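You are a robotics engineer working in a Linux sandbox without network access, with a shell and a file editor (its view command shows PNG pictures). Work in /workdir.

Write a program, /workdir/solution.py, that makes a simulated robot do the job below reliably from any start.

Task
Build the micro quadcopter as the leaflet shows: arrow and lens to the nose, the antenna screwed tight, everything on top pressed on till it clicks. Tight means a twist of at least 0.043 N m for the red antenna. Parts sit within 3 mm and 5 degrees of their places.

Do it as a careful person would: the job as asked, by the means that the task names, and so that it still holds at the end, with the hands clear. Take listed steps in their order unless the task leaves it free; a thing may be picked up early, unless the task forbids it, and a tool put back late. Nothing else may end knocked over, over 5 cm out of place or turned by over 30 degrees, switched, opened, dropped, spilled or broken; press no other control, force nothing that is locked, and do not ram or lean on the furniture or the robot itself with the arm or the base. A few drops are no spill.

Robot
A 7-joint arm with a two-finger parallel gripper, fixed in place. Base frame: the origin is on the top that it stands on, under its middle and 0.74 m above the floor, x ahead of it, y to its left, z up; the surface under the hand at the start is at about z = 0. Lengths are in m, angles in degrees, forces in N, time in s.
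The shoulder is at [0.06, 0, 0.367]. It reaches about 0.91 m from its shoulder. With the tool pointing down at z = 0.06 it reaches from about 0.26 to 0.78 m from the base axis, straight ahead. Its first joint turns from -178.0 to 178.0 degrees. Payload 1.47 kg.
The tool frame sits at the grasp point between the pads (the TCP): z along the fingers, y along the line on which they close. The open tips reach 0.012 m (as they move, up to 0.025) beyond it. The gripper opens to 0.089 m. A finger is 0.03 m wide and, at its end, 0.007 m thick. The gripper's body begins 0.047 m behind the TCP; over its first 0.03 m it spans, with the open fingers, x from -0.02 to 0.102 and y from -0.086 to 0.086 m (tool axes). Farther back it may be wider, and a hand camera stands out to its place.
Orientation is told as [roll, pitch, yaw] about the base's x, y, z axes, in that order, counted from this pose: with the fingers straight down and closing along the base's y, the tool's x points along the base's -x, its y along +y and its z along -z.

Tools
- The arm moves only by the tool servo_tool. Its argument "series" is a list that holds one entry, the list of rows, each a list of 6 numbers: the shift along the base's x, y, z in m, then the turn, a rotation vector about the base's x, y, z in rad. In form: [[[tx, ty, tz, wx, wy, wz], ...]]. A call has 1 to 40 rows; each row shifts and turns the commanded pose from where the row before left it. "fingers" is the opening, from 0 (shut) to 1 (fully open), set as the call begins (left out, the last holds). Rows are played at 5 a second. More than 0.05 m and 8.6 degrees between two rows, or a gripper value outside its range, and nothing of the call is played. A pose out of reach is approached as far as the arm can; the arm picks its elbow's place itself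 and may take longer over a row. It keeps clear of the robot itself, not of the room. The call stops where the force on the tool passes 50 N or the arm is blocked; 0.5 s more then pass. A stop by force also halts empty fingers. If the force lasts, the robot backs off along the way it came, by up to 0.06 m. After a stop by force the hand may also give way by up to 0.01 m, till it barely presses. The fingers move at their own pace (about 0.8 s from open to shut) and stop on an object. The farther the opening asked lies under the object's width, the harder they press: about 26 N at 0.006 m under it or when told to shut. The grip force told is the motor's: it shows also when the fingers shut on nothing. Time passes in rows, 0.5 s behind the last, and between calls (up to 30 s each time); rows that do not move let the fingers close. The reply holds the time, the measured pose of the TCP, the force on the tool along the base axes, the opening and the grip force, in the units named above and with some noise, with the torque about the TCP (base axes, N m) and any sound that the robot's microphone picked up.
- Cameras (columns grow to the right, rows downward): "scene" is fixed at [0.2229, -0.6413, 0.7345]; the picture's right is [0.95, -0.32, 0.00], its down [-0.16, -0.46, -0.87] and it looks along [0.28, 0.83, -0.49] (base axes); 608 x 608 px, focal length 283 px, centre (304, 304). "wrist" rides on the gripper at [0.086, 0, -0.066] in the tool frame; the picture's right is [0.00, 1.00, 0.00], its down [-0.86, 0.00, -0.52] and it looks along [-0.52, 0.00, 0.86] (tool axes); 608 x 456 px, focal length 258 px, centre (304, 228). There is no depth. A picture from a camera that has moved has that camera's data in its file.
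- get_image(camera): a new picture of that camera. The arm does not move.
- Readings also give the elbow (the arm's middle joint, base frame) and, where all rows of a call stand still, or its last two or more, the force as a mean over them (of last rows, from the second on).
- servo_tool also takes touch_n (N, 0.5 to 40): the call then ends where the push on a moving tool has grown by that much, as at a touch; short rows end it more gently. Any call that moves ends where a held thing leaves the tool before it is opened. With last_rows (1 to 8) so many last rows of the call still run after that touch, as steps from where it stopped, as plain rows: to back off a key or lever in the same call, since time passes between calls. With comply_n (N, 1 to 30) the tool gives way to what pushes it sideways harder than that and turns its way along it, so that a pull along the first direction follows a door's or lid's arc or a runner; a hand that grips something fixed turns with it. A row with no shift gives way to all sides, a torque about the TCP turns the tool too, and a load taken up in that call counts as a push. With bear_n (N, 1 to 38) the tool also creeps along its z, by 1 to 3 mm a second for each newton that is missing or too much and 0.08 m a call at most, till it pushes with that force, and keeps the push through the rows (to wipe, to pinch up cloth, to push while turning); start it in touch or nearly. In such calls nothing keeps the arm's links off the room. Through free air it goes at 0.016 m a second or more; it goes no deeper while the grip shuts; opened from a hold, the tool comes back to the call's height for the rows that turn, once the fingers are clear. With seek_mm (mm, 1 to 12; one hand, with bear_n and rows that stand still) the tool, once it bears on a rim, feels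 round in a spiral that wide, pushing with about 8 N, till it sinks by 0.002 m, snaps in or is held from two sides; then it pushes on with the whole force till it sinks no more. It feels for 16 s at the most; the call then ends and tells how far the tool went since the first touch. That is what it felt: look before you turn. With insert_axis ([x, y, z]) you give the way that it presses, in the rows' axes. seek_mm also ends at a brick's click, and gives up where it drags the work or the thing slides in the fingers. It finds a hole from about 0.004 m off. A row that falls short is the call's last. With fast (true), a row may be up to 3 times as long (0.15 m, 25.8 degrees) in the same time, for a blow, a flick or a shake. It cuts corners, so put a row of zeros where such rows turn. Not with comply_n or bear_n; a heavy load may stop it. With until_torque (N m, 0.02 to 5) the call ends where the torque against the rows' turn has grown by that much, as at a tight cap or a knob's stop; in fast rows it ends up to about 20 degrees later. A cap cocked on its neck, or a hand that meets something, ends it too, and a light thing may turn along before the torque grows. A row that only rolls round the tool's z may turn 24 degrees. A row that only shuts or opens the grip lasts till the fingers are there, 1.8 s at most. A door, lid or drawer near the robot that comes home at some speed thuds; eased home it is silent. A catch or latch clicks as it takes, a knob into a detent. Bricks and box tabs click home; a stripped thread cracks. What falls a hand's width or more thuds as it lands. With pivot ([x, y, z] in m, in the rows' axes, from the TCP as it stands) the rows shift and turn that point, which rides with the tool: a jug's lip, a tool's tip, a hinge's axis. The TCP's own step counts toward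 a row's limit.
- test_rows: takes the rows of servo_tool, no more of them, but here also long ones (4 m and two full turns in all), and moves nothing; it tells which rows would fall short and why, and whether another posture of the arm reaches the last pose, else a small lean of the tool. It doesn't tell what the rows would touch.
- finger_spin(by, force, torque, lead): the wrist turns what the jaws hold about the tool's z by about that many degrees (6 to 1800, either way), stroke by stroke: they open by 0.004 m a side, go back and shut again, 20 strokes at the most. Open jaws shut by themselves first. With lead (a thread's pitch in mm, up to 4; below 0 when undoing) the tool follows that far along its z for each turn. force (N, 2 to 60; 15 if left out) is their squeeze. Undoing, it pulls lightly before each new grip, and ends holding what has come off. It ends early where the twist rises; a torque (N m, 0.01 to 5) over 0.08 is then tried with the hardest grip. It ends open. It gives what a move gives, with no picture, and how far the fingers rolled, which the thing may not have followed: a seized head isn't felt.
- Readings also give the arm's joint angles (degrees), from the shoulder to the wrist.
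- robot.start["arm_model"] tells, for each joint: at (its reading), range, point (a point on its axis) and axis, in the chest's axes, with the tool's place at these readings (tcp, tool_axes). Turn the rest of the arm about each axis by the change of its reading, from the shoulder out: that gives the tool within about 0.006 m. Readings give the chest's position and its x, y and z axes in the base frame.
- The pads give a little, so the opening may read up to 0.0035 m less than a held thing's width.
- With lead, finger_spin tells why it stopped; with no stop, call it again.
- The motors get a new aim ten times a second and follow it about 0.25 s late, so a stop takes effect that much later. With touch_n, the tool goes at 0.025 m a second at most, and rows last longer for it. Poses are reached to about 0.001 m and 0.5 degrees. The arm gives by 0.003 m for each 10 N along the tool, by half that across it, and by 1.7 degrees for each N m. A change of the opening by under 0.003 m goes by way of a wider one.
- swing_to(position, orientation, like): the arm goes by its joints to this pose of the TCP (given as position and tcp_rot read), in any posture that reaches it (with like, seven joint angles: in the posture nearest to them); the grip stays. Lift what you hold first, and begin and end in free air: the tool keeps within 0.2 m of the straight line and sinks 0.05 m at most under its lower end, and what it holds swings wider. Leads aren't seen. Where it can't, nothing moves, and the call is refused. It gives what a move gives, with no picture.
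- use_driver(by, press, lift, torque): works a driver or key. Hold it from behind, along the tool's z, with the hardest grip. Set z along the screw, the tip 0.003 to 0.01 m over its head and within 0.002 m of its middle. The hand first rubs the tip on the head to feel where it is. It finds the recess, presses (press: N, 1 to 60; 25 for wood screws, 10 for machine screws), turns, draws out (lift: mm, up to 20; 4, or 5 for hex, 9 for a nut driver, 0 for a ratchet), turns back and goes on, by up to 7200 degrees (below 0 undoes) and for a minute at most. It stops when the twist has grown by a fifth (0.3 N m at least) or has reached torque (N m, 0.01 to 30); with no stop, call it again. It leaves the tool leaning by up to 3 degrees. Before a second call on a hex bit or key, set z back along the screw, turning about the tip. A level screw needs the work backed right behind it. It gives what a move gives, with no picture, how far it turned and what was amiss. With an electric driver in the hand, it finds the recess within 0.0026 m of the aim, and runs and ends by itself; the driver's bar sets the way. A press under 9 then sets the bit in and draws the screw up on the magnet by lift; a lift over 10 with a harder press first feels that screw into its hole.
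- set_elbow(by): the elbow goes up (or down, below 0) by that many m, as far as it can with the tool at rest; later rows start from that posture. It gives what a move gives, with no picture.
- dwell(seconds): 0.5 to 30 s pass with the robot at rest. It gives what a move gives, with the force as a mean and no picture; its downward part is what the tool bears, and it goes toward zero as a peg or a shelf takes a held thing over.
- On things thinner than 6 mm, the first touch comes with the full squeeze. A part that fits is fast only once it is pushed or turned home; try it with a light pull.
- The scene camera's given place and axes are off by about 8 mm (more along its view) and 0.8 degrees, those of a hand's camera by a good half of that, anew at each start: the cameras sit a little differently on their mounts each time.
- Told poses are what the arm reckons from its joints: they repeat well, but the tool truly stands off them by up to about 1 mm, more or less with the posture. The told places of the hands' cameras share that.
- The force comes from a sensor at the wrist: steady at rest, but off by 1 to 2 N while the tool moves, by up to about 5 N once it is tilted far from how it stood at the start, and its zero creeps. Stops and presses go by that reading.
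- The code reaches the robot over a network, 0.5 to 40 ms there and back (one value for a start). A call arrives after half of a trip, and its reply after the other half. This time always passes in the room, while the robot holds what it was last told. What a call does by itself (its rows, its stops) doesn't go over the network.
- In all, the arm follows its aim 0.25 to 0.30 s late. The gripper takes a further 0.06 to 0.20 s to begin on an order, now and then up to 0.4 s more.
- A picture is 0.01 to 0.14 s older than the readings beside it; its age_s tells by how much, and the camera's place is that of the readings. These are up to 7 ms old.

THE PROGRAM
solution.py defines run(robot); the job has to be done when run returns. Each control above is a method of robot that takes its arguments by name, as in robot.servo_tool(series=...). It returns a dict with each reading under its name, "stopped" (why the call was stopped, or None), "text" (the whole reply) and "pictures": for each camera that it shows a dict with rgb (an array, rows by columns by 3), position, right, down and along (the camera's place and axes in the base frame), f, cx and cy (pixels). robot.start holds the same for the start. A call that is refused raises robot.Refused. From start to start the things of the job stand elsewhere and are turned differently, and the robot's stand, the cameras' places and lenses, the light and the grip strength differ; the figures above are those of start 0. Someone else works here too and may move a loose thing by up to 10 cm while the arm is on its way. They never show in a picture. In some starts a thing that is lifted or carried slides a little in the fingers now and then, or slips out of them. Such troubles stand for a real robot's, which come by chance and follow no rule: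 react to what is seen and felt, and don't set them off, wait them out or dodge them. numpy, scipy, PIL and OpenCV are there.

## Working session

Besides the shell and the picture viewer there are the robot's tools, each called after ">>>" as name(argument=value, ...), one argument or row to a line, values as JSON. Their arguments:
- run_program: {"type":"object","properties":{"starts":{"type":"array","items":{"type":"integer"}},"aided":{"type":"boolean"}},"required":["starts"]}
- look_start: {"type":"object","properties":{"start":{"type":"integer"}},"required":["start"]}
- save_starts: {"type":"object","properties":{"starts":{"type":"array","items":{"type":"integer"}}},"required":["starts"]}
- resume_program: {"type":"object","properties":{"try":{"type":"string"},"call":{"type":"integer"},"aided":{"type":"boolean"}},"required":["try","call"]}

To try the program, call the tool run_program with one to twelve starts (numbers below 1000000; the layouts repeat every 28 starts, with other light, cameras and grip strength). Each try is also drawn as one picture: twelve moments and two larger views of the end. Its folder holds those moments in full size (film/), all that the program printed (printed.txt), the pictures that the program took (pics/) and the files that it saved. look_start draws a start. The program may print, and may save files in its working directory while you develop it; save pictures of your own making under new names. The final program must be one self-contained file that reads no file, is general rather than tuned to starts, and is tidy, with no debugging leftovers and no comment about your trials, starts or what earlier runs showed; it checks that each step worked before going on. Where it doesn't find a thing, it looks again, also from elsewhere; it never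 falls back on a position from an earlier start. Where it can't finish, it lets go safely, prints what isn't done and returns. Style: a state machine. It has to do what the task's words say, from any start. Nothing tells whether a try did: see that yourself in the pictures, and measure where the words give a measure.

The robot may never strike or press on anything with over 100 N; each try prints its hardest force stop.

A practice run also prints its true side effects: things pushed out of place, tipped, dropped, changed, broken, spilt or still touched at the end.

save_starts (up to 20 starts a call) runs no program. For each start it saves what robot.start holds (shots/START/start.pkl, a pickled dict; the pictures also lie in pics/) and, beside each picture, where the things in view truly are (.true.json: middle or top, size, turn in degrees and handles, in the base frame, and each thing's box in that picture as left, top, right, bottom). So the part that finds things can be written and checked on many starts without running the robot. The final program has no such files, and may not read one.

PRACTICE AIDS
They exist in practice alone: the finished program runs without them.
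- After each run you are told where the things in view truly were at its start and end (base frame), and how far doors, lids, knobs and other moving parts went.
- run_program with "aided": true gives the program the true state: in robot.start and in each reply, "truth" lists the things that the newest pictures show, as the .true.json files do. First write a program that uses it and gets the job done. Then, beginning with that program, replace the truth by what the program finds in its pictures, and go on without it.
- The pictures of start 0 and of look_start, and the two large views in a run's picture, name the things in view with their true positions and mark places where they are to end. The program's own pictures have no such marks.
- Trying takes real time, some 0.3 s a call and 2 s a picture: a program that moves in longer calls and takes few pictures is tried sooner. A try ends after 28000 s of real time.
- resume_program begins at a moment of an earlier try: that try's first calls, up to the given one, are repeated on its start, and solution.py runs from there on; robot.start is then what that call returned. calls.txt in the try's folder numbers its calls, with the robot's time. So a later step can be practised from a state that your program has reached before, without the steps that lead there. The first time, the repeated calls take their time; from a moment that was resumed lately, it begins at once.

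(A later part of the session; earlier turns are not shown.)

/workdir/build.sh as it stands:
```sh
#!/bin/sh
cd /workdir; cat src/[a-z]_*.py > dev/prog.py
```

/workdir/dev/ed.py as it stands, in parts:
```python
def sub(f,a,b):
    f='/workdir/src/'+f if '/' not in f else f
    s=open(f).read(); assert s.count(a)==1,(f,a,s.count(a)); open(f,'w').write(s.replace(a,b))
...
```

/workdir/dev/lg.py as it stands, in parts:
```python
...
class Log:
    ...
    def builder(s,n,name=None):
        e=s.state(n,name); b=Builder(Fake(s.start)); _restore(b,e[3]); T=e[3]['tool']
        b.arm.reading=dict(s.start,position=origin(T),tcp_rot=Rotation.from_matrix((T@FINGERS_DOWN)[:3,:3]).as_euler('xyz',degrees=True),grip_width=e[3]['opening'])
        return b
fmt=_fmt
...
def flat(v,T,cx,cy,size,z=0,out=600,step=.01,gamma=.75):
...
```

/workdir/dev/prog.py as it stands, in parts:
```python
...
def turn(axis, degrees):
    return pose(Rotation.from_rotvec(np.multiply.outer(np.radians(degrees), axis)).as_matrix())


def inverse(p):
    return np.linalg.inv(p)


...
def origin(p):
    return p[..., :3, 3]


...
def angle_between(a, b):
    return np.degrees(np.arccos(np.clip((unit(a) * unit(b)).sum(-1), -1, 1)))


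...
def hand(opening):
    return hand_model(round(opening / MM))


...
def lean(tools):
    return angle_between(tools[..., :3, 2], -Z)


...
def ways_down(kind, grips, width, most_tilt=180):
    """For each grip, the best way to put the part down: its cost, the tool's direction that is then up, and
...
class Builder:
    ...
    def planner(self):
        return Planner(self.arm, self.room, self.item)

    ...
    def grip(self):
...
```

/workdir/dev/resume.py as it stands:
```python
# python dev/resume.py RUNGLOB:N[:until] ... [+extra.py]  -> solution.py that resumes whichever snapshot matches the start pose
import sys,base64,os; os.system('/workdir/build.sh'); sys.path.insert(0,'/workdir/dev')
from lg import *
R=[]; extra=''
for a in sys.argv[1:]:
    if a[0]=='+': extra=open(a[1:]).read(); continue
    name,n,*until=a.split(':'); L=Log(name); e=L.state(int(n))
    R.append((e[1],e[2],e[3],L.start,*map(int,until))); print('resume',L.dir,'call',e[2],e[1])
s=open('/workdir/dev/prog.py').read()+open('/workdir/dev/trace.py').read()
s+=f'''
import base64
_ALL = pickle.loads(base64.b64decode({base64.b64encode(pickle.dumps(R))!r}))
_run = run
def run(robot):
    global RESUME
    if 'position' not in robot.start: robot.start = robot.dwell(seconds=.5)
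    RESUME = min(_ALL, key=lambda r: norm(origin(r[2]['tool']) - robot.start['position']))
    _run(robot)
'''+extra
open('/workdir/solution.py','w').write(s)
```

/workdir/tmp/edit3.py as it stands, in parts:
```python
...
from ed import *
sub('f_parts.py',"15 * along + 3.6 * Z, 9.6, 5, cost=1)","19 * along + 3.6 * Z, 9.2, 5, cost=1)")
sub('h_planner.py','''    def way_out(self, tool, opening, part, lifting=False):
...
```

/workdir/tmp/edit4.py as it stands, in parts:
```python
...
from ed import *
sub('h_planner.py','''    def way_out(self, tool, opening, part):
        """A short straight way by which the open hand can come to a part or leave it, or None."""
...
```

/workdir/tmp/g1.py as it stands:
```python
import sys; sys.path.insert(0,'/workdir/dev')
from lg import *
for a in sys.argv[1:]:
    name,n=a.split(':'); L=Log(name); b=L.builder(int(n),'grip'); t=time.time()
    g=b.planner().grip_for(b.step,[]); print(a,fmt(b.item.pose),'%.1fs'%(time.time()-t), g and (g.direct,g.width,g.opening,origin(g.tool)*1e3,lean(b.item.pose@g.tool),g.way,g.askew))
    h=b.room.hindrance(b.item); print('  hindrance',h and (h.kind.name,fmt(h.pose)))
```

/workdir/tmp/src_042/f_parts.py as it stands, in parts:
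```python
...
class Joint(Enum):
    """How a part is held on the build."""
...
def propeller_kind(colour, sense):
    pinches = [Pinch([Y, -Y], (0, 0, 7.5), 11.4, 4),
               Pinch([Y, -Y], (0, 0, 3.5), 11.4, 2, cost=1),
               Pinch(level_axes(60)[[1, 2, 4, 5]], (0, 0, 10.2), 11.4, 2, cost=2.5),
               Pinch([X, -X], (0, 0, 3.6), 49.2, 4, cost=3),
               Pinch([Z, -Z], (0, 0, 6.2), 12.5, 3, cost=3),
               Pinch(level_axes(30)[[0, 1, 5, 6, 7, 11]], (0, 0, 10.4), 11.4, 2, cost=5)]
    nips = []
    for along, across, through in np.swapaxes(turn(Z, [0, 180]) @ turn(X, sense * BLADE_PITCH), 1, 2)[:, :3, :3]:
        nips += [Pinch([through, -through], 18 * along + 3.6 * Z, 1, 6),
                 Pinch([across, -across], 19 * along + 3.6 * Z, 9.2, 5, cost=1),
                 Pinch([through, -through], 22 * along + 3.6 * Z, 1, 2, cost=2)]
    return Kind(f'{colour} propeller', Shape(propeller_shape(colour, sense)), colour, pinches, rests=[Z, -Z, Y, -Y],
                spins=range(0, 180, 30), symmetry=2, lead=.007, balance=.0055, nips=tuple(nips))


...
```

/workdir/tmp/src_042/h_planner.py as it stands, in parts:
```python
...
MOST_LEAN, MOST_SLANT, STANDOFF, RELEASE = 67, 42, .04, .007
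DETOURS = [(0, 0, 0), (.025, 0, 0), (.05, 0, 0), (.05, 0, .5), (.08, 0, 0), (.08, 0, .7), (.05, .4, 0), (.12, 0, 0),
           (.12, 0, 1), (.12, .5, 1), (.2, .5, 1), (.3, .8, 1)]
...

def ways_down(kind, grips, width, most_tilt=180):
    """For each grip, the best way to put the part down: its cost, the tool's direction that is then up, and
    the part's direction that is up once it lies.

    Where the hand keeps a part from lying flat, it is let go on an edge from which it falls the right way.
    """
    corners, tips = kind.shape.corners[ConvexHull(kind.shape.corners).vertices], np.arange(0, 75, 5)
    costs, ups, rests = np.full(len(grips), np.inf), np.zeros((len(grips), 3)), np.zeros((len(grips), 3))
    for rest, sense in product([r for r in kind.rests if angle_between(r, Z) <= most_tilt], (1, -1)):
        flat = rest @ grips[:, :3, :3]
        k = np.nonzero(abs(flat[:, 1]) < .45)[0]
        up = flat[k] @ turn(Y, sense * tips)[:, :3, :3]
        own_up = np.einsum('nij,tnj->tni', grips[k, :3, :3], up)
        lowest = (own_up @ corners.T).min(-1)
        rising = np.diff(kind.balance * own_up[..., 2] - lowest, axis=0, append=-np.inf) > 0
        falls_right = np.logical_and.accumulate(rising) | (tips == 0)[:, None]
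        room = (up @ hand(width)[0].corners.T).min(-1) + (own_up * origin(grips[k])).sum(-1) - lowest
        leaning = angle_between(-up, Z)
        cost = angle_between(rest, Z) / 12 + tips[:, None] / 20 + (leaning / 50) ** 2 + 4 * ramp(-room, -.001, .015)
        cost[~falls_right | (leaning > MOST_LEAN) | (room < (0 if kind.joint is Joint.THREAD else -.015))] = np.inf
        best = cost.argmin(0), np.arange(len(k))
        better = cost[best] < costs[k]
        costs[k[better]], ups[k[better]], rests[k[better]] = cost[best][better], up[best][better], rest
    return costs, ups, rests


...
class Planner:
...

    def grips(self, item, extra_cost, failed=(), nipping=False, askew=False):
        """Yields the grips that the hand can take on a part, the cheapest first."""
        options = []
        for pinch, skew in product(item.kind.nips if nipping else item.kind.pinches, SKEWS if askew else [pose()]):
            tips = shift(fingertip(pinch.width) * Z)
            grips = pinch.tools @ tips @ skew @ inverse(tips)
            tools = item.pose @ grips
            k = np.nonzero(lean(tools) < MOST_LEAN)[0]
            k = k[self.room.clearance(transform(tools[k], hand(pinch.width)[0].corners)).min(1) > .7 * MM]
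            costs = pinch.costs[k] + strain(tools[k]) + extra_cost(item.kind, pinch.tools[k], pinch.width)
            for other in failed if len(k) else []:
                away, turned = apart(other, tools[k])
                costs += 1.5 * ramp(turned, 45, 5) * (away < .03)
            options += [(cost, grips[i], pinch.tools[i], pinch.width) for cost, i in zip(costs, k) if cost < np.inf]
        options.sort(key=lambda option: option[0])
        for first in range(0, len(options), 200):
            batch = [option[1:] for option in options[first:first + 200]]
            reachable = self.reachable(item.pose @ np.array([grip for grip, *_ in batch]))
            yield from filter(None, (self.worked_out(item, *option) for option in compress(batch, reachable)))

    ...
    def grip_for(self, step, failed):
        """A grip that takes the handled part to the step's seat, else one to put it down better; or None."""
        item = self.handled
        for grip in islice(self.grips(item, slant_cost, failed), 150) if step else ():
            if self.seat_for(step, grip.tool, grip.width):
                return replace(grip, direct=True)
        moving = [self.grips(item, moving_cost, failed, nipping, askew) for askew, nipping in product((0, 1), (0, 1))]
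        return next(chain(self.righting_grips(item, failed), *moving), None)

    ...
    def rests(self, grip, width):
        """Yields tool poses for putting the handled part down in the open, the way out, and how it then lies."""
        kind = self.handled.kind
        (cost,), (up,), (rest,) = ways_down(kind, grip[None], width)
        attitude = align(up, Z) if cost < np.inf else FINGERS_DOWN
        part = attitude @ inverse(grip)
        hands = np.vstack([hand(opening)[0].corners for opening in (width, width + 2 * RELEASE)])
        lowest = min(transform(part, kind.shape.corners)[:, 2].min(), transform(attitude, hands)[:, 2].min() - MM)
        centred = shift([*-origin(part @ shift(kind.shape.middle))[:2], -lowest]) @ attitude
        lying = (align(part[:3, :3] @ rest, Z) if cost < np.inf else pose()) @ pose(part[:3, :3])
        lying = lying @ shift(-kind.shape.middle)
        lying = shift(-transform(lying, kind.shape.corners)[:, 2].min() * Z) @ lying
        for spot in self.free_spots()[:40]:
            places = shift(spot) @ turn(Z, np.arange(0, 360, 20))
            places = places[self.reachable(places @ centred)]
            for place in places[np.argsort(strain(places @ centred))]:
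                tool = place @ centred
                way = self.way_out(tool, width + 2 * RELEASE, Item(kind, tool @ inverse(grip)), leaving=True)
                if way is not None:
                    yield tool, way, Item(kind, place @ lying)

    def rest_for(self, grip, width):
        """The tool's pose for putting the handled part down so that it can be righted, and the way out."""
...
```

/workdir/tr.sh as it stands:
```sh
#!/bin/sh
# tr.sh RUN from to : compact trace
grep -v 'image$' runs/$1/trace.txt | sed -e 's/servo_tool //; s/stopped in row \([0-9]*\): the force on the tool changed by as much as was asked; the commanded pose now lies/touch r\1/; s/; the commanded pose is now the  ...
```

View /workdir/tmp/m.png

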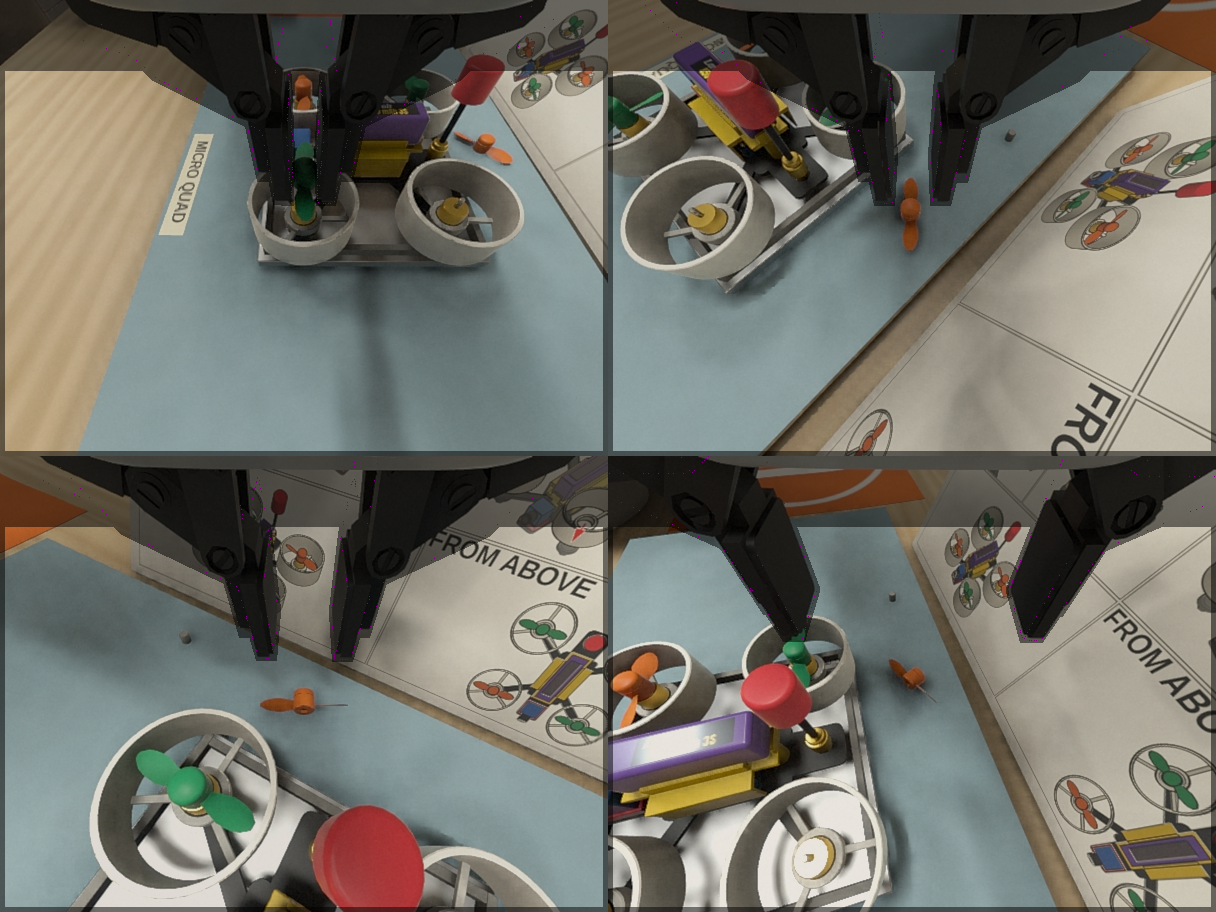

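```bash
cd /workdir; export OMP_NUM_THREADS=1 OPENBLAS_NUM_THREADS=1; python - <<'E'
import sys; sys.path.insert(0,'dev')
from ed import *
sub('h_planner.py',"def grips(self, item, extra_cost, failed=(), nipping=False, askew=False):","def grips(self, item, extra_cost, failed=(), nipping=False, askew=False, most=np.inf):")
sub('h_planner.py',"for cost, i in zip(costs, k) if cost < np.inf]","for cost, i in zip(costs, k) if cost < most]")
sub('h_planner.py','"""A grip that takes the handled part to the step\'s seat, else one to put it down better; or None."""','"""A sound grip that takes the handled part to the step\'s seat, else one to put it down better; or None."""')
sub('h_planner.py',"islice(self.grips(item, slant_cost, failed), 150)","islice(self.grips(item, slant_cost, failed, most=SOUND_GRIP), 150)")
sub('h_planner.py',"DETOURS = [","SOUND_GRIP = 6.5   # the most that a grip may cost in which a part is fitted\nDETOURS = [")
E
./build.sh; python tmp/g1.py 042_start105:427 042_start105:449 042_start105:493 031_start77:388 035_start90:422 035_start91:487 031_start83:393 031_start83:467 031_start76:481 031_start88:445 035_start85:395; ./tr.sh 042_start109 25 215 200 | grep -v '^  #'
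```

```text
042_start105:427 (785.3,348.5,0.1) tilt 0.0 yaw -76.3 0.7s (False, 0.0114, 0.0274, array([ 0.  , -0.61, 36.45]), np.float64(29.99999957995107), array([ 0.  , -0.  ,  0.04]), np.False_)
  hindrance ('orange propeller', '(738.6,413.5,17.4) tilt 0.1 yaw 75.5')
042_start105:449 (792.1,350.3,0.1) tilt 0.0 yaw 103.5 0.7s (False, 0.0114, 0.0274, array([ 0.  ,  0.61, 36.45]), np.float64(29.999998648921252), array([ 0.  , -0.  ,  0.04]), np.False_)
  hindrance None
042_start105:493 (798.8,367.0,0.1) tilt 0.0 yaw -73.6 0.6s (False, 0.0114, 0.0274, array([ 3.52, -6.09, 34.34]), np.float64(39.999998088216), array([ 0.  , -0.  ,  0.04]), np.False_)
  hindrance None
031_start77:388 (786.3,349.3,0.1) tilt 0.0 yaw 103.7 0.5s (False, 0.0114, 0.0274, array([ 0.  ,  0.61, 36.45]), np.float64(30.000001530653133), array([-0.  ,  0.  ,  0.04]), np.False_)
  hindrance ('orange propeller', '(739.6,414.3,18.1) tilt 0.0 yaw 75.5')
035_start90:422 (826.1,296.0,0.1) tilt 0.0 yaw -89.5 0.6s (False, 0.0114, 0.0274, array([ 9.6 , -5.54, 32.56]), np.float64(50.00001224436422), array([-0.  ,  0.  ,  0.04]), np.False_)
  hindrance None
035_start91:487 (763.0,361.8,18.1) tilt 0.0 yaw 113.1 0.5s (True, 0.0114, 0.0274, array([ 0.  ,  7.82, 31.88]), np.float64(20.00000231869343), array([-0.  ,  0.  ,  0.04]), np.False_)
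  hindrance None
031_start83:393 (415.6,187.7,18.1) tilt 0.0 yaw 132.6 3.5s (True, 0.0114, 0.0184, array([-5.88,  0.  , 31.75]), np.float64(9.999999180556497), array([0.  , 0.  , 0.04]), np.False_)
  hindrance None
031_start83:467 (415.6,187.7,18.1) tilt 0.0 yaw 132.7 3.5s (True, 0.0114, 0.0184, array([-5.88,  0.  , 31.75]), np.float64(10.000001206329827), array([-0.  , -0.  ,  0.04]), np.False_)
  hindrance None
031_start76:481 (596.0,228.8,18.1) tilt 0.0 yaw -86.1 0.3s (True, 0.0114, 0.0274, array([-0.  ,  0.  , 28.36]), np.float64(1.4886052178675807e-05), array([-0.  , -0.  ,  0.04]), np.False_)
  hindrance None
031_start88:445 (393.9,385.0,18.6) tilt 0.4 yaw -135.6 0.6s (True, 0.0114, 0.0274, array([-1.68,  0.97, 33.76]), np.float64(10.129310425223315), array([ 0.  , -0.  ,  0.04]), np.False_)
  hindrance None
035_start85:395 (635.3,123.0,0.1) tilt 0.0 yaw 36.7 0.9s (True, 0.0114, 0.0274, array([-5.09, -2.94, 34.45]), np.float64(10.000009623423702), array([ 0.  , -0.  ,  0.04]), np.False_)
  hindrance None
  discover 14.2s missing 0 frame (280.3,-374.9,26.0) tilt 0.0 yaw -90.0
     flight controller (287.5,-705.2,13.8) tilt 180.0 yaw -78.6 0.56
     camera (340.5,-226.3,18.0) tilt 0.0 yaw 125.3 0.74
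     cover (112.6,-466.8,-0.3) tilt 4.9 yaw -52.9 0.65
     battery (235.9,-611.9,18.0) tilt 0.0 yaw -80.5 0.73
     antenna (319.4,-129.0,19.1) tilt 10.5 yaw -4.8 0.72
     duct (204.8,-134.3,18.0) tilt 0.0 yaw 30.8 0.68
     duct (224.2,-228.0,18.0) tilt 0.0 yaw 85.2 0.67
     duct (94.3,-209.9,2.3) tilt 2.8 yaw 164.7 0.57
     duct (120.5,-354.2,11.7) tilt 20.3 yaw 117.8 0.54
     orange propeller (136.9,-681.9,0.1) tilt 0.0 yaw -154.2 0.80
     orange propeller (87.1,-621.1,0.1) tilt 0.0 yaw 70.8 0.80
     green propeller (393.5,-430.0,18.1) tilt 0.0 yaw 121.0 0.75
     green propeller (338.1,-719.2,0.1) tilt 0.0 yaw 157.0 0.73
== choose #28 t=32.0 tries=0 built=0 
== inspect #28 t=32.0 tries=0 built=0 flight controller (287.5,-705.2,13.8) tilt 180.0 yaw -78.6 score 0.56
== grip #41 t=72.6 tries=0 built=0 flight controller (287.3,-704.7,13.8) tilt 180.0 yaw -78.6 score 0.50
  grip_for 0.7s direct=False w=32.6 open=48.6 lean=10 slant=170 heading=-6 at=[ -3.8   0.  -17.6]
  confirm True (287.2,-704.6,13.8) tilt 180.0 yaw -78.7
  hold moved 0.78 turned 1.0 score 0.47 part (286.1,-703.7,52.7) tilt 179.7 yaw -79.6
== set_down #50 t=85.1 tries=0 built=0 flight controller (287.2,-704.6,13.8) tilt 180.0 yaw -78.7 score 0.50
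  hold moved 0.44 turned 1.0 score 0.51 part (239.7,-515.3,56.4) tilt 179.4 yaw 17.1
== inspect #57 t=101.7 tries=1 built=0 flight controller (239.8,-515.3,31.4) tilt 179.4 yaw 17.1 score 0.50
== grip #69 t=120.1 tries=1 built=0 flight controller (240.7,-514.9,31.8) tilt 180.0 yaw -163.4 score 0.47
  grip_for 0.3s direct=False w=32.6 open=48.6 lean=50 slant=130 heading=-90 at=[ 22.    0.  -14.7]
  confirm True (240.5,-514.8,31.8) tilt 180.0 yaw -163.5
  hold moved 1.38 turned 5.3 score 0.48 part (241.1,-515.2,72.7) tilt 176.3 yaw -166.6
== set_down #79 t=135.7 tries=1 built=0 flight controller (240.5,-514.8,31.8) tilt 180.0 yaw -163.5 score 0.47
  hold moved 0.17 turned 0.2 score 0.52 part (220.2,-515.2,57.6) tilt 174.9 yaw 177.6
== inspect #86 t=147.1 tries=2 built=0 flight controller (219.9,-514.6,34.0) tilt 174.9 yaw 177.6 score 0.47
== grip #98 t=165.0 tries=2 built=0 flight controller (218.3,-514.4,31.8) tilt 180.0 yaw -177.9 score 0.47
  grip_for 0.3s direct=False w=32.6 open=48.6 lean=60 slant=120 heading=78 at=[ 25.   -0.  -12.2]
  confirm True (218.0,-514.4,31.8) tilt 180.0 yaw -178.2
  hold moved 1.20 turned 0.2 score 0.67 part (216.3,-515.4,70.7) tilt 179.9 yaw -178.0
== set_down #108 t=182.4 tries=2 built=0 flight controller (218.0,-514.4,31.8) tilt 180.0 yaw -178.2 score 0.47
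  hold moved 0.22 turned 0.1 score 0.49 part (222.1,-516.6,57.1) tilt 179.9 yaw -0.1
== inspect #116 t=200.0 tries=3 built=0 flight controller (222.0,-515.6,31.9) tilt 179.9 yaw -0.1 score 0.47
== grip #130 t=220.7 tries=3 built=0 flight controller (221.2,-515.6,31.8) tilt 180.0 yaw -0.2 score 0.48
  grip_for 0.4s direct=False w=32.6 open=48.6 lean=60 slant=120 heading=75 at=[-25.    0.  -12.2]
  confirm True (220.9,-515.6,31.8) tilt 180.0 yaw -0.2
  hold moved 1.03 turned 0.9 score 0.68 part (220.2,-515.2,71.4) tilt 179.8 yaw -1.1
== set_down #140 t=237.3 tries=3 built=0 flight controller (220.9,-515.6,31.8) tilt 180.0 yaw -0.2 score 0.48
  !! set_down: the flight controller slipped out of the fingers
== find_fallen #142 t=243.7 tries=5 built=0 flight controller (241.8,-514.9,58.2) tilt 175.2 yaw 19.6 score 0.48
  discover 1.3s missing 0 frame (280.3,-374.9,26.0) tilt 0.0 yaw -90.0
     flight controller (238.1,-514.8,31.8) tilt 180.0 yaw -70.5 0.47
== choose #149 t=253.9 tries=5 built=0 
== inspect #149 t=253.9 tries=5 built=0 flight controller (238.1,-514.8,31.8) tilt 180.0 yaw -70.5 score 0.47
== grip #161 t=272.3 tries=5 built=0 flight controller (239.4,-515.2,31.8) tilt 180.0 yaw -161.1 score 0.46
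  grip_for 0.3s direct=False w=32.6 open=48.6 lean=50 slant=130 heading=-88 at=[ 22.    0.  -14.7]
  confirm True (239.2,-515.1,31.8) tilt 180.0 yaw -161.2
  hold moved 0.11 turned 2.3 score 0.42 part (239.3,-514.3,72.0) tilt 179.6 yaw -163.5
== set_down #170 t=284.0 tries=5 built=0 flight controller (239.2,-515.1,31.8) tilt 180.0 yaw -161.2 score 0.46
  hold moved 1.14 turned 0.2 score 0.63 part (314.5,-534.8,56.4) tilt 64.8 yaw -175.3
== inspect #177 t=297.9 tries=6 built=0 flight controller (314.7,-534.9,30.5) tilt 64.9 yaw -175.1 score 0.46
== grip #183 t=305.9 tries=6 built=0 flight controller (305.4,-534.8,18.0) tilt 0.0 yaw 180.0 score 0.59
  grip_for 0.2s direct=True w=32.6 open=48.6 lean=0 slant=0 heading=-25 at=[-0.  0. 26.]
  confirm True (305.3,-534.8,18.0) tilt 0.0 yaw 179.9
  hold moved 1.19 turned 0.8 score 0.41 part (304.8,-534.3,59.2) tilt 0.4 yaw 179.3
== seat #192 t=315.7 tries=6 built=0 flight controller (305.3,-534.8,18.0) tilt 0.0 yaw 179.9 score 0.59
  hold moved 0.31 turned 1.1 score 0.50 part (280.6,-376.4,58.8) tilt 0.6 yaw -89.3
  frame (279.7,-375.0,26.0) tilt 0.0 yaw -90.0
  pressed clicked=False height 1.1
== check #209 t=333.2 tries=6 built=0 flight controller (279.5,-375.1,38.1) tilt 0.2 yaw -89.8 score 0.59
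  on_seat True clicked=False score 0.57 off (-0.2,-0.0,1.4) tilt 0.4 yaw 0.2
== choose #210 t=333.2 tries=0 built=1 
== inspect #210 t=333.2 tries=0 built=1 camera (340.5,-226.3,18.0) tilt 0.0 yaw 125.3 score 0.74
```

```bash
cd /workdir; export OMP_NUM_THREADS=1 OPENBLAS_NUM_THREADS=1; cat > tmp/h1.py <<'E'
import sys; sys.path.insert(0,'/workdir/dev')
from lg import *
import prog
L=Log('042_start109')
for n in (79,108,140,170):
    b=L.builder(n,'set_down'); k=b.item.kind
    for nm,g in (('plan',b.plan.tool),('held',inverse(b.hold))):
        c,u,r=ways_down(k,g[None],b.plan.width); print(n,nm,origin(g)*1e3,round(lean(g),1),c,r,angle_between(-u[0],Z))
        for rest in k.rests:
            corners=k.shape.corners; tips=np.arange(0,75,5); flat=rest@g[:3,:3]
            for sense in (1,-1):
                up=flat@turn(Y,sense*tips)[:,:3,:3]; own=up@g[:3,:3].T; lowest=(own@corners.T).min(-1)
                rising=np.diff(k.balance*own[:,2]-lowest,append=-np.inf)>0; fr=np.logical_and.accumulate(rising)|(tips==0)
                room=(up@hand(b.plan.width)[0].corners.T).min(-1)+own@origin(g)-lowest; le=angle_between(-up,Z)
                if rest[2]>0 and le[-1]<90: print('    ',[(int(t),bool(f),round(float(l),0),round(float(x)*1e3,1)) for t,f,l,x in zip(tips,fr,le,room) if t>50])
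E
python tmp/h1.py;  ./tr.sh 042_start101 420 520 200 | grep -v '^  #'
```

```text
79 plan [ 21.98   0.   -14.72] 130.0 [4.94] [[0. 0. 1.]] 64.99999999999999
     [(55, True, 75.0, -0.4), (60, True, 70.0, 2.9), (65, True, 65.0, 4.1), (70, False, 60.0, 5.3)]
79 held [ 21.9   -0.83 -14.62] 133.7 [15.93] [[-0. -0. -1.]] 41.273084168669406
     [(55, True, 79.0, -5.5), (60, True, 74.0, 4.3), (65, True, 69.0, 5.6), (70, False, 64.0, 6.7)]
108 plan [ 25.03  -0.   -12.18] 120.0 [7.99] [[0. 0. 1.]] 55.00000000000002
     [(55, True, 65.0, -40.3), (60, True, 60.0, -26.8), (65, True, 55.0, -13.1), (70, False, 50.0, -0.7)]
108 held [ 23.1    0.3  -13.35] 120.1 [16.44] [[-0. -0. -1.]] 59.919261797038715
     [(55, True, 65.0, -42.7), (60, True, 60.0, -29.3), (65, True, 55.0, -15.6), (70, False, 50.0, -3.1)]
140 plan [-25.03   0.   -12.18] 120.0 [7.99] [[0. 0. 1.]] 55.00000000000001
     [(55, True, 65.0, -40.3), (60, True, 60.0, -26.8), (65, True, 55.0, -13.1), (70, False, 50.0, -0.7)]
140 held [-23.77  -0.07 -12.26] 120.4 [16.44] [[-0. -0. -1.]] 54.64564495975346
     [(55, True, 65.0, -42.3), (60, True, 60.0, -28.9), (65, True, 55.0, -15.3), (70, False, 50.0, -2.7)]
170 plan [ 21.98   0.   -14.72] 130.0 [4.94] [[0. 0. 1.]] 64.99999999999999
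     [(55, True, 75.0, -0.4), (60, True, 70.0, 2.9), (65, True, 65.0, 4.1), (70, False, 60.0, 5.3)]
170 held [ 22.03  -0.72 -14.71] 130.2 [4.95] [[0. 0. 1.]] 65.24216366053041
     [(55, True, 75.0, -0.4), (60, True, 70.0, 3.4), (65, True, 65.0, 4.6), (70, False, 60.0, 5.8)]
  pressed clicked=True height -0.4
== check #422 t=704.0 tries=0 built=11 green propeller (474.9,237.5,50.9) tilt 0.2 yaw -179.8 score 0.76
  on_seat True clicked=True score 0.66 off (-0.1,-0.1,0.4) tilt 0.6 yaw 0.1
== choose #423 t=704.0 tries=0 built=12 
== inspect #423 t=704.0 tries=0 built=12 orange propeller (617.2,116.7,12.5) tilt 156.6 yaw -2.6 score 0.71
== grip #429 t=711.0 tries=0 built=12 orange propeller (616.7,117.1,12.9) tilt 159.1 yaw -1.5 score 0.73
  grip_for 0.4s direct=False w=11.4 open=18.4 lean=8 slant=160 heading=-16 at=[ -2.2   0.  -16. ]
  confirm True (616.6,117.2,13.1) tilt 159.4 yaw -1.5
  hold moved 0.19 turned 0.7 score 0.54 part (616.1,111.5,49.5) tilt 158.9 yaw -1.2
== set_down #438 t=722.6 tries=0 built=12 orange propeller (616.6,117.2,13.1) tilt 159.4 yaw -1.5 score 0.73
  hold moved 0.11 turned 0.2 score 0.49 part (584.9,219.0,55.3) tilt 179.8 yaw 61.8
== inspect #445 t=732.6 tries=1 built=12 orange propeller (585.3,219.2,31.1) tilt 179.7 yaw 61.7 score 0.73
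== grip #451 t=738.7 tries=1 built=12 orange propeller (585.3,219.8,31.5) tilt 179.6 yaw -118.4 score 0.80
  grip_for 0.2s direct=False w=49.2 open=65.2 lean=40 slant=140 heading=-50 at=[  0.   -7.4 -14.6]
  confirm True (585.1,219.7,31.2) tilt 179.6 yaw -118.4
  hold moved 0.49 turned 1.2 score 0.54 part (584.0,219.4,71.3) tilt 178.9 yaw -117.9
== set_down #460 t=749.2 tries=1 built=12 orange propeller (585.1,219.7,31.2) tilt 179.6 yaw -118.4 score 0.80
  hold moved 0.21 turned 0.2 score 0.55 part (580.8,218.3,54.8) tilt 129.8 yaw -77.7
== inspect #467 t=759.1 tries=2 built=12 orange propeller (580.8,218.4,29.3) tilt 129.9 yaw -77.7 score 0.80
== grip #473 t=765.0 tries=2 built=12 orange propeller (574.5,217.9,23.8) tilt 90.0 yaw 99.0 score 0.51
  grip_for 0.2s direct=False w=49.2 open=65.2 lean=0 slant=90 heading=-14 at=[ 0.  18.7 13.6]
  confirm True (574.4,218.1,23.8) tilt 90.0 yaw 98.8
  hold moved 5.29 turned 14.8 score 0.55 part (574.4,218.1,68.6) tilt 96.2 yaw 86.8
== set_down #482 t=777.0 tries=2 built=12 orange propeller (574.4,218.1,23.8) tilt 90.0 yaw 98.8 score 0.51
  hold moved 0.10 turned 0.7 score 0.63 part (587.5,215.9,56.0) tilt 29.0 yaw -161.1
== inspect #489 t=789.2 tries=3 built=12 orange propeller (586.6,215.9,30.3) tilt 29.1 yaw -161.2 score 0.51
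== grip #495 t=798.3 tries=3 built=12 orange propeller (587.2,215.5,18.1) tilt 0.0 yaw -165.5 score 0.81
  grip_for 0.2s direct=True w=11.4 open=27.4 lean=0 slant=0 heading=-8 at=[-0.   0.  28.4]
  confirm True (587.2,215.5,18.1) tilt 0.0 yaw -165.5
  hold moved 1.00 turned 0.7 score 0.59 part (587.2,215.7,58.6) tilt 0.2 yaw -166.2
== seat #504 t=808.7 tries=3 built=12 orange propeller (587.2,215.5,18.1) tilt 0.0 yaw -165.5 score 0.81
  hold moved 0.72 turned 0.7 score 0.52 part (475.6,321.5,70.9) tilt 0.7 yaw -179.6
  frame (425.3,279.1,26.0) tilt 0.0 yaw 0.1
  pressed clicked=True height 0.1
== check #515 t=820.4 tries=3 built=12 orange propeller (475.1,321.1,51.4) tilt 0.1 yaw -179.8 score 0.81
  on_seat True clicked=True score 0.68 off (-0.1,-0.0,0.2) tilt 0.3 yaw 0.1
== choose #516 t=820.4 tries=0 built=13 
== finish #516 t=820.4 tries=0 built=13 
```

```bash
cd /workdir; export OMP_NUM_THREADS=1 OPENBLAS_NUM_THREADS=1; python - <<'E'
import sys; sys.path.insert(0,'dev')
from ed import *
sub('h_planner.py',"def ways_down(kind, grips, width, most_tilt=180):","def ways_down(kind, grips, width, most_tilt=180, slack=0):")
sub('h_planner.py',"""from which it falls the right way.
""","""from which it falls the right way.
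    A slack of 1 widens the limits by as much as a part may sit differently in the fingers than was planned.
""")
sub('h_planner.py',"""        cost[~falls_right | (leaning > MOST_LEAN) | (room < (0 if kind.joint is Joint.THREAD else -.015))] = np.inf
""","""        excess = np.maximum((leaning - MOST_LEAN) / 5, (-room - (0 if kind.joint is Joint.THREAD else .015)) / .005)
        cost = np.where(falls_right & (excess < slack), cost + 2 * (excess > 0), np.inf)
""")
sub('h_planner.py',"ways_down(kind, grip[None], width)","ways_down(kind, grip[None], width, slack=1)")
sub('f_parts.py',"""[[1, 2, 4, 5]], (0, 0, 10.2), 11.4, 2, cost=2.5)""","""[[1, 2, 4, 5]], (0, 0, 10.2), 11.4, 3.5, cost=2.5)""")
sub('f_parts.py',"""(0, 0, 10.4), 11.4, 2, cost=5)""","""(0, 0, 10.4), 11.4, 4, cost=5)""")
E
./build.sh; cat > tmp/h1.py <<'E'
import sys; sys.path.insert(0,'/workdir/dev')
from lg import *
L=Log('042_start109')
for n in (79,108,140,170):
    b=L.builder(n,'set_down'); k=b.item.kind; t=time.time()
    tool,way=b.planner().rest_for(inverse(b.hold),b.plan.width); print(n,fmt(tool@b.hold),lean(tool),time.time()-t)
E
python tmp/h1.py; python tmp/g1.py 042_start105:427 042_start105:449 042_start105:493 031_start77:388 035_start90:422 035_start91:487 031_start83:393 | grep -v hindr; ./tr.sh 042_start105 419 460; python tmp/m2.py 042_start105 421 462
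```

```text
79 (313.9,-535.0,33.0) tilt 65.0 yaw -171.9 68.73042151656965 0.1873795986175537
108 (313.9,-535.0,49.0) tilt 65.0 yaw 179.7 55.08076845362663 0.09032607078552246
140 (313.9,-535.0,48.8) tilt 65.0 yaw 2.1 55.35563415122404 0.09466361999511719
170 (313.9,-535.0,32.8) tilt 65.0 yaw -174.9 65.24216366053042 0.07417869567871094
042_start105:427 (785.3,348.5,0.1) tilt 0.0 yaw -76.3 1.0s (False, 0.0114, 0.0274, array([-0.  ,  0.39, 34.72]), np.float64(29.99999957995107), array([ 0.  , -0.  ,  0.04]), np.False_)
042_start105:449 (792.1,350.3,0.1) tilt 0.0 yaw 103.5 1.1s (False, 0.0114, 0.0274, array([-0.  , -0.39, 34.72]), np.float64(29.999998648921252), array([ 0.  , -0.  ,  0.04]), np.False_)
042_start105:493 (798.8,367.0,0.1) tilt 0.0 yaw -73.6 1.0s (False, 0.0114, 0.0274, array([ 0.  , -3.83, 34.42]), np.float64(39.999996281061435), array([ 0.  , -0.  ,  0.04]), np.False_)
031_start77:388 (786.3,349.3,0.1) tilt 0.0 yaw 103.7 0.9s (False, 0.0114, 0.0274, array([-0.  , -0.39, 34.72]), np.float64(30.000001530653133), array([-0.  ,  0.  ,  0.04]), np.False_)
035_start90:422 (826.1,296.0,0.1) tilt 0.0 yaw -89.5 0.9s (False, 0.0114, 0.0274, array([ 8.6 , -4.97, 31.59]), np.float64(50.00001224436422), array([-0.  ,  0.  ,  0.04]), np.False_)
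035_start91:487 (763.0,361.8,18.1) tilt 0.0 yaw 113.1 0.7s (True, 0.0114, 0.0274, array([ 0.  ,  7.82, 31.88]), np.float64(20.00000231869343), array([-0.  ,  0.  ,  0.04]), np.False_)
031_start83:393 (415.6,187.7,18.1) tilt 0.0 yaw 132.6 3.7s (True, 0.0114, 0.0184, array([-5.88,  0.  , 31.75]), np.float64(9.999999180556497), array([0.  , 0.  , 0.04]), np.False_)
  #419 t=658.0 1 {fingers: 0.731} p=[0.5272,0.3213,0.0665] rot=[0.2,-9.9,-165.4] F=[-0.1,0.2,0.4] w=0.0648 g=0.0 j=[36,47,-4,92,7,51,14]
  #420 t=659.4 4 p=[0.5266,0.3209,0.1065] rot=[0.2,-9.8,-165.4] F=[-0.3,0.0,0.5] w=0.0648 g=0.1 j=[37,42,-4,93,7,55,14]
== check #420 t=659.4 tries=0 built=8 duct (525.1,320.6,37.8) tilt 0.3 yaw 0.1 score 0.69
  on_seat True clicked=True score 0.81 off (0.1,-0.2,0.8) tilt 0.2 yaw -0.9
== choose #421 t=659.4 tries=0 built=9 
== inspect #421 t=659.4 tries=0 built=9 orange propeller (785.0,349.1,0.1) tilt 0.0 yaw -76.3 score 0.86
  #423 t=662.0 9 {fingers: 1.0} p=[0.7636,0.3386,0.0896] rot=[-3.8,19.5,-165.5] F=[0.4,0.2,-0.3] w=0.0888 g=0.0 j=[28,71,-4,51,6,38,8]
  #426 t=666.5 19 {fingers: 1.0} p=[0.755,0.3401,0.0869] rot=[19.6,3.6,-74.5] F=[-0.7,0.5,-0.5] w=0.0888 g=0.1 j=[20,70,11,55,-16,36,-72]
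== grip #427 t=666.5 tries=0 built=9 orange propeller (785.3,348.5,0.1) tilt 0.0 yaw -76.3 score 0.76
  grip_for 0.2s direct=True w=11.4 open=27.4 lean=30 slant=30 heading=-12 at=[ 0.  -0.6 36.4]
  #428 t=668.8 1 {fingers: 0.308} p=[0.7549,0.3405,0.0873] rot=[19.7,3.6,-74.5] F=[-0.4,0.3,-0.5] w=0.0275 g=0.0 j=[20,70,11,55,-16,36,-72]
  #430 t=673.4 20 p=[0.7859,0.3474,0.0772] rot=[0.0,29.9,-166.0] F=[-0.4,0.3,-0.5] w=0.0275 g=0.1 j=[32,75,-11,52,4,25,15]
  confirm True (785.4,348.5,0.1) tilt 0.0 yaw -76.2
  #433 t=675.8 9 {touch_n: 4} p=[0.7855,0.3473,0.0361] rot=[0.1,30.0,-166.5] F=[-0.2,0.5,-0.3] w=0.0275 g=0.1 j=[32,82,-11,45,4,24,16]
  #434 t=676.6 1 {touch_n: 4} p=[0.7854,0.3474,0.0362] rot=[0.0,29.9,-166.5] F=[-0.5,0.5,-0.3] w=0.0275 g=0.0 j=[32,82,-11,45,4,24,16]
  #435 t=678.1 1 {fingers: 0.0} p=[0.7855,0.3474,0.0364] rot=[0.1,30.0,-166.0] F=[0.0,0.4,0.1] w=0.0115 g=28.2 j=[32,82,-11,46,4,24,16]
  #436 t=679.2 5 p=[0.7852,0.3461,0.0441] rot=[0.0,30.1,-166.0] F=[0.9,0.1,2.0] w=0.0 g=22.3 j=[32,80,-11,48,4,23,15] STOP stopped in row 3: the held thing left the tool
  !! grip: the orange propeller slipped out of the fingers
== find_fallen #436 t=679.2 tries=1 built=9 orange propeller (785.4,346.2,7.8) tilt 0.1 yaw -76.1 score 0.76
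  #437 t=680.9 4 {touch_n: 5} p=[0.7839,0.3459,0.0721] rot=[0.1,29.8,-166.0] F=[-0.5,0.3,-0.6] w=0.0 g=22.6 j=[32,75,-11,53,4,24,15]
  #439 t=684.0 12 {fingers: 1.0} p=[0.7791,0.3359,0.1671] rot=[-3.6,19.5,-165.6] F=[-0.1,0.1,-0.1] w=0.0888 g=0.1 j=[27,68,-5,43,6,49,8]
  #442 t=688.5 19 {fingers: 1.0} p=[0.7251,0.3669,0.1547] rot=[19.7,3.2,-74.6] F=[-0.3,0.4,0.2] w=0.0888 g=0.0 j=[23,58,9,66,-14,38,-68]
  discover 0.4s missing 0 frame (474.9,278.7,26.0) tilt 0.0 yaw 0.1
     orange propeller (791.9,350.5,0.1) tilt 0.0 yaw -76.4 0.85
== choose #443 t=688.5 tries=1 built=9 
== inspect #443 t=688.5 tries=1 built=9 orange propeller (791.9,350.5,0.1) tilt 0.0 yaw -76.4 score 0.85
  #445 t=692.9 15 {fingers: 1.0} p=[0.7656,0.3426,0.0884] rot=[11.6,16.4,-118.2] F=[-0.4,0.4,-0.2] w=0.0888 g=0.1 j=[25,73,3,48,-4,39,-33]
  #448 t=698.2 23 {fingers: 1.0} p=[0.7692,0.3332,0.0871] rot=[-19.8,1.2,119.8] F=[-0.1,0.3,-0.4] w=0.0888 g=0.0 j=[32,74,-16,48,21,40,76]
== grip #449 t=698.2 tries=1 built=9 orange propeller (792.1,350.3,0.1) tilt 0.0 yaw 103.5 score 0.77
  grip_for 0.3s direct=True w=11.4 open=27.4 lean=30 slant=30 heading=-12 at=[ 0.   0.6 36.4]
  #450 t=700.5 1 {fingers: 0.308} p=[0.7692,0.3331,0.0871] rot=[-19.8,1.2,119.9] F=[-0.4,0.3,-0.4] w=0.0275 g=0.1 j=[32,74,-16,48,21,40,76]
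  #452 t=704.7 18 p=[0.792,0.3508,0.0767] rot=[0.0,30.1,-166.6] F=[-0.4,0.2,-0.3] w=0.0275 g=0.0 j=[31,78,-10,47,1,27,17]
  confirm True (792.1,350.2,0.1) tilt 0.0 yaw 103.6
  #455 t=707.1 9 {touch_n: 4} p=[0.7921,0.3503,0.0371] rot=[0.0,30.0,-166.6] F=[-0.1,0.4,-0.2] w=0.0275 g=0.1 j=[30,86,-10,38,1,28,18]
  #456 t=708.3 1 {fingers: 0.0} p=[0.792,0.3502,0.037] rot=[0.0,30.0,-166.6] F=[-0.8,0.4,-0.9] w=0.0 g=22.9 j=[30,86,-10,38,1,28,18]
  #457 t=709.4 1 {fingers: 0.308} p=[0.7917,0.3501,0.0365] rot=[0.0,30.0,-166.6] F=[-0.6,0.3,-0.4] w=0.0269 g=0.0 j=[30,86,-10,38,1,28,18]
  #458 t=710.8 4 p=[0.7914,0.3501,0.0762] rot=[0.0,29.9,-166.6] F=[-0.3,0.3,-0.6] w=0.0269 g=0.0 j=[31,77,-10,47,1,27,17]
  !! grip: the fingers missed the orange propeller
== choose #458 t=710.8 tries=2 built=9 orange propeller (792.1,350.2,0.1) tilt 0.0 yaw 103.6 score 0.77
== inspect #458 t=710.8 tries=2 built=9 orange propeller (738.6,413.6,18.1) tilt 0.0 yaw 75.5 score 0.82
  #460 t=713.6 11 {fingers: 1.0} p=[0.7175,0.4016,0.108] rot=[-5.9,19.1,-166.0] F=[-0.4,0.0,-0.3] w=0.0888 g=0.0 j=[34,65,-5,59,7,36,13]
```

View /workdir/tmp/m.png

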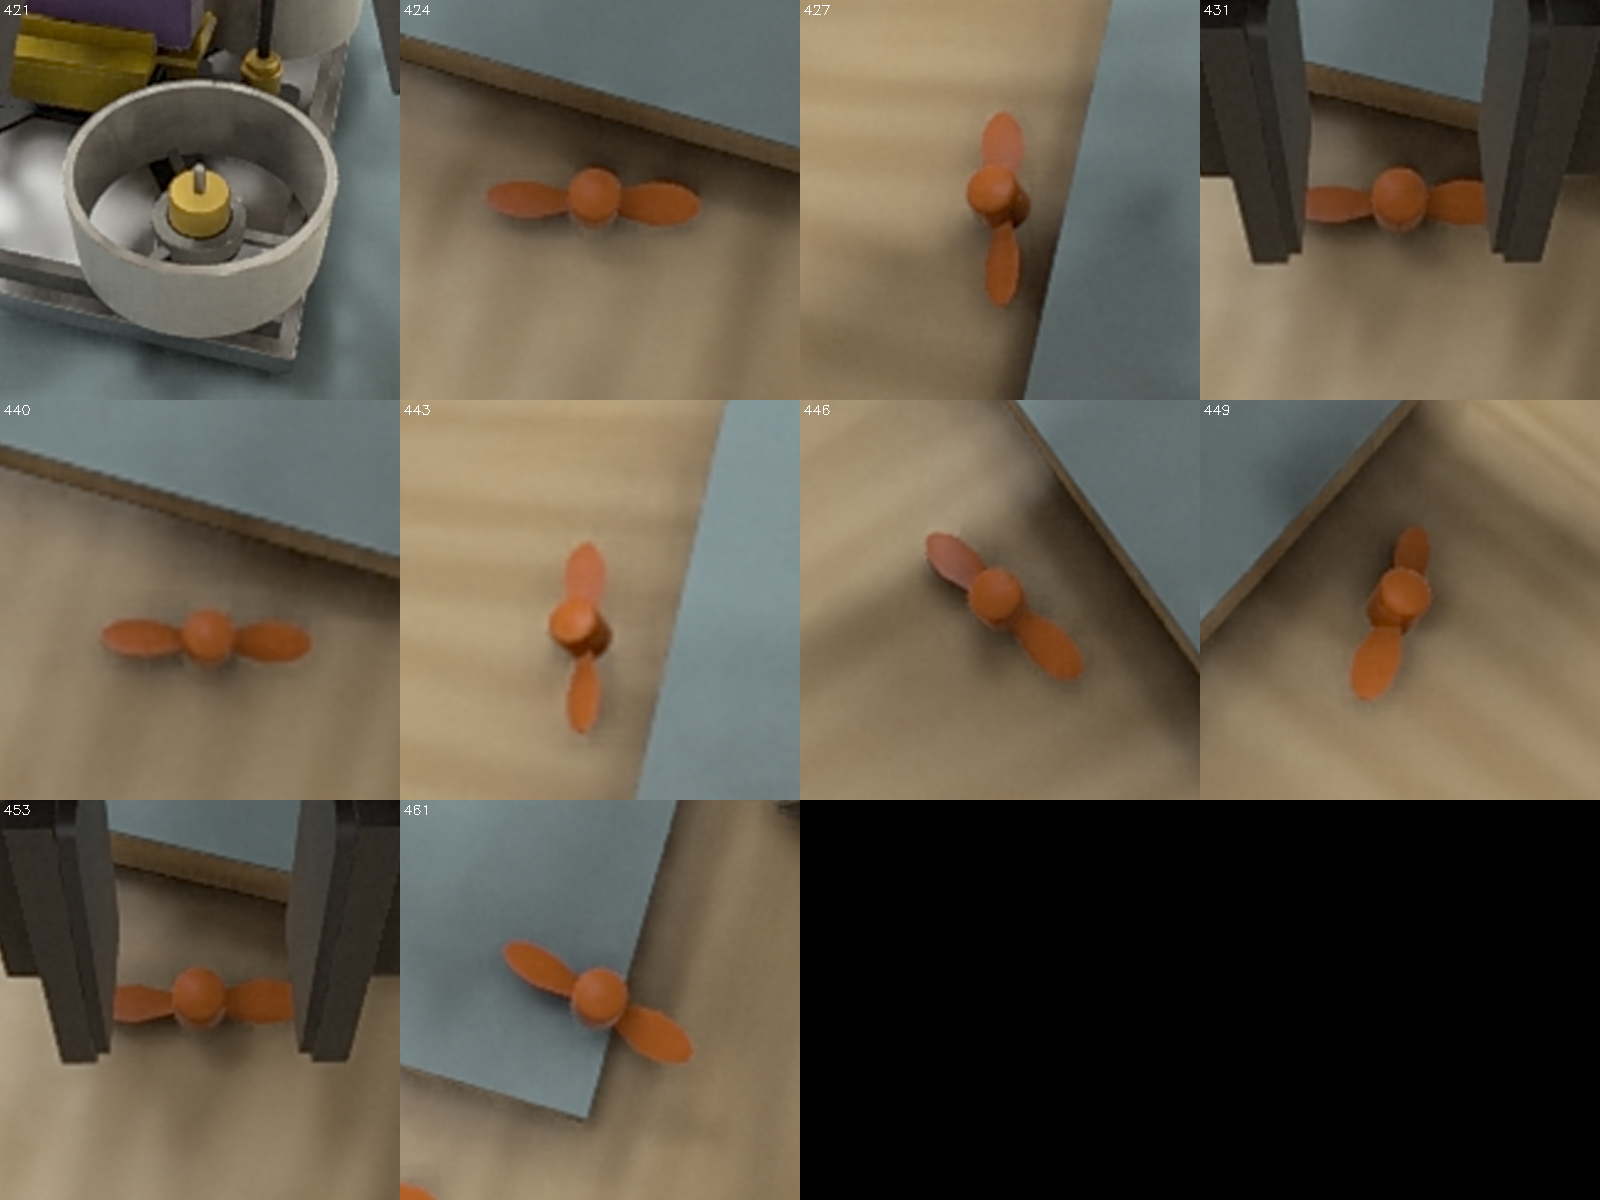

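```bash
cd /workdir; export OMP_NUM_THREADS=1 OPENBLAS_NUM_THREADS=1; grep '^== inspect' runs/031_start77/trace.txt | grep -i 'orange' | head -3;  grep '^== inspect' runs/035_start90/trace.txt | grep -i 'propel'; python dev/resume.py 042_start105:421 031_start77:382 035_start90:416 042_start116:507
```

```text
== inspect #382 t=630.4 tries=0 built=9 orange propeller (786.6,349.4,0.1) tilt 0.0 yaw -76.3 score 0.86
== inspect #463 t=727.4 tries=0 built=12 orange propeller (739.6,414.3,18.1) tilt 0.0 yaw 75.5 score 0.84
== inspect #334 t=590.3 tries=0 built=9 orange propeller (428.3,82.9,0.1) tilt 0.0 yaw -47.7 score 0.79
== inspect #362 t=621.6 tries=0 built=10 green propeller (461.6,368.1,18.1) tilt 0.0 yaw -166.4 score 0.78
== inspect #389 t=649.0 tries=0 built=11 green propeller (686.5,191.5,18.1) tilt 0.0 yaw -21.1 score 0.76
== inspect #416 t=679.9 tries=0 built=12 orange propeller (826.3,296.3,0.1) tilt 0.0 yaw -89.8 score 0.70
resume /workdir/runs/042_start105 call 421 inspect
resume /workdir/runs/031_start77 call 382 inspect
resume /workdir/runs/035_start90 call 416 inspect
resume /workdir/runs/042_start116 call 507 inspect
```

>>> resume_program(
  try="042_start105",
  call=421,
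)

```text
start 105: the program ran to its end; ended at 838 s after 140 calls; force stops 0; side effects: none; picture: runs/047_start105/film.png
truly, at the start (base frame, m): green flight controller middle [0.585, 0.216, 0.025], turned 88.0 degrees; blue camera middle [0.828, 0.128, 0.01], turned 105.0 degrees; yellow cover middle [0.628, 0.105, 0.013], turned 166.0 degrees; slim purple battery middle [0.519, 0.377, 0.028], turned 70.0 degrees; red antenna middle [0.315, 0.387, 0.048], turned 129.0 degrees; white duct middle [0.521, 0.129, 0.024], turned 176.0 degrees; white duct middle [0.299, 0.102, 0.011], turned 171.0 degrees; white duct middle [0.175, 0.375, 0.025], turned 144.0 degrees; white duct middle [0.335, 0.305, 0.029], turned 0.0 degrees; orange propeller middle [0.786, 0.35, 0.007], turned 104.0 degrees; orange propeller middle [0.739, 0.415, 0.025], turned -105.0 degrees; green propeller middle [0.706, 0.226, 0.025], turned 58.0 degrees; green propeller middle [0.461, 0.173, 0.025], turned -81.0 degrees; quadcopter leaflet middle [0.458, 0.542, 0.133], turned 0.0 degrees; carbon frame middle [0.475, 0.28, 0.042], turned 0.0 degrees; blue jig board middle [0.475, 0.28, 0.017], turned 0.0 degrees
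truly, at the end (base frame, m): blue camera middle [0.475, 0.228, 0.047], turned -1.0 degrees; yellow cover middle [0.475, 0.279, 0.05], turned -180.0 degrees; slim purple battery middle [0.475, 0.279, 0.066], turned -1.0 degrees; red antenna middle [0.475, 0.326, 0.072], turned 137.0 degrees; white duct middle [0.525, 0.237, 0.048], turned 120.0 degrees; white duct middle [0.525, 0.321, 0.048], turned 119.0 degrees; white duct middle [0.425, 0.321, 0.048], turned -120.0 degrees; white duct middle [0.425, 0.237, 0.048], turned 0.0 degrees; orange propeller middle [0.425, 0.237, 0.058], turned 0.0 degrees; orange propeller middle [0.525, 0.321, 0.058], turned 0.0 degrees; green propeller middle [0.425, 0.321, 0.058], turned 0.0 degrees; green propeller middle [0.525, 0.237, 0.058], turned -180.0 degrees; carbon frame middle [0.475, 0.279, 0.042], turned 0.0 degrees; quadcopter leaflet middle [0.458, 0.542, 0.133], turned 0.0 degrees; blue jig board middle [0.475, 0.28, 0.017], turned 0.0 degrees
The quadcopter is built.
clock 837.8 calls 561 cpu 10 rss 195
```

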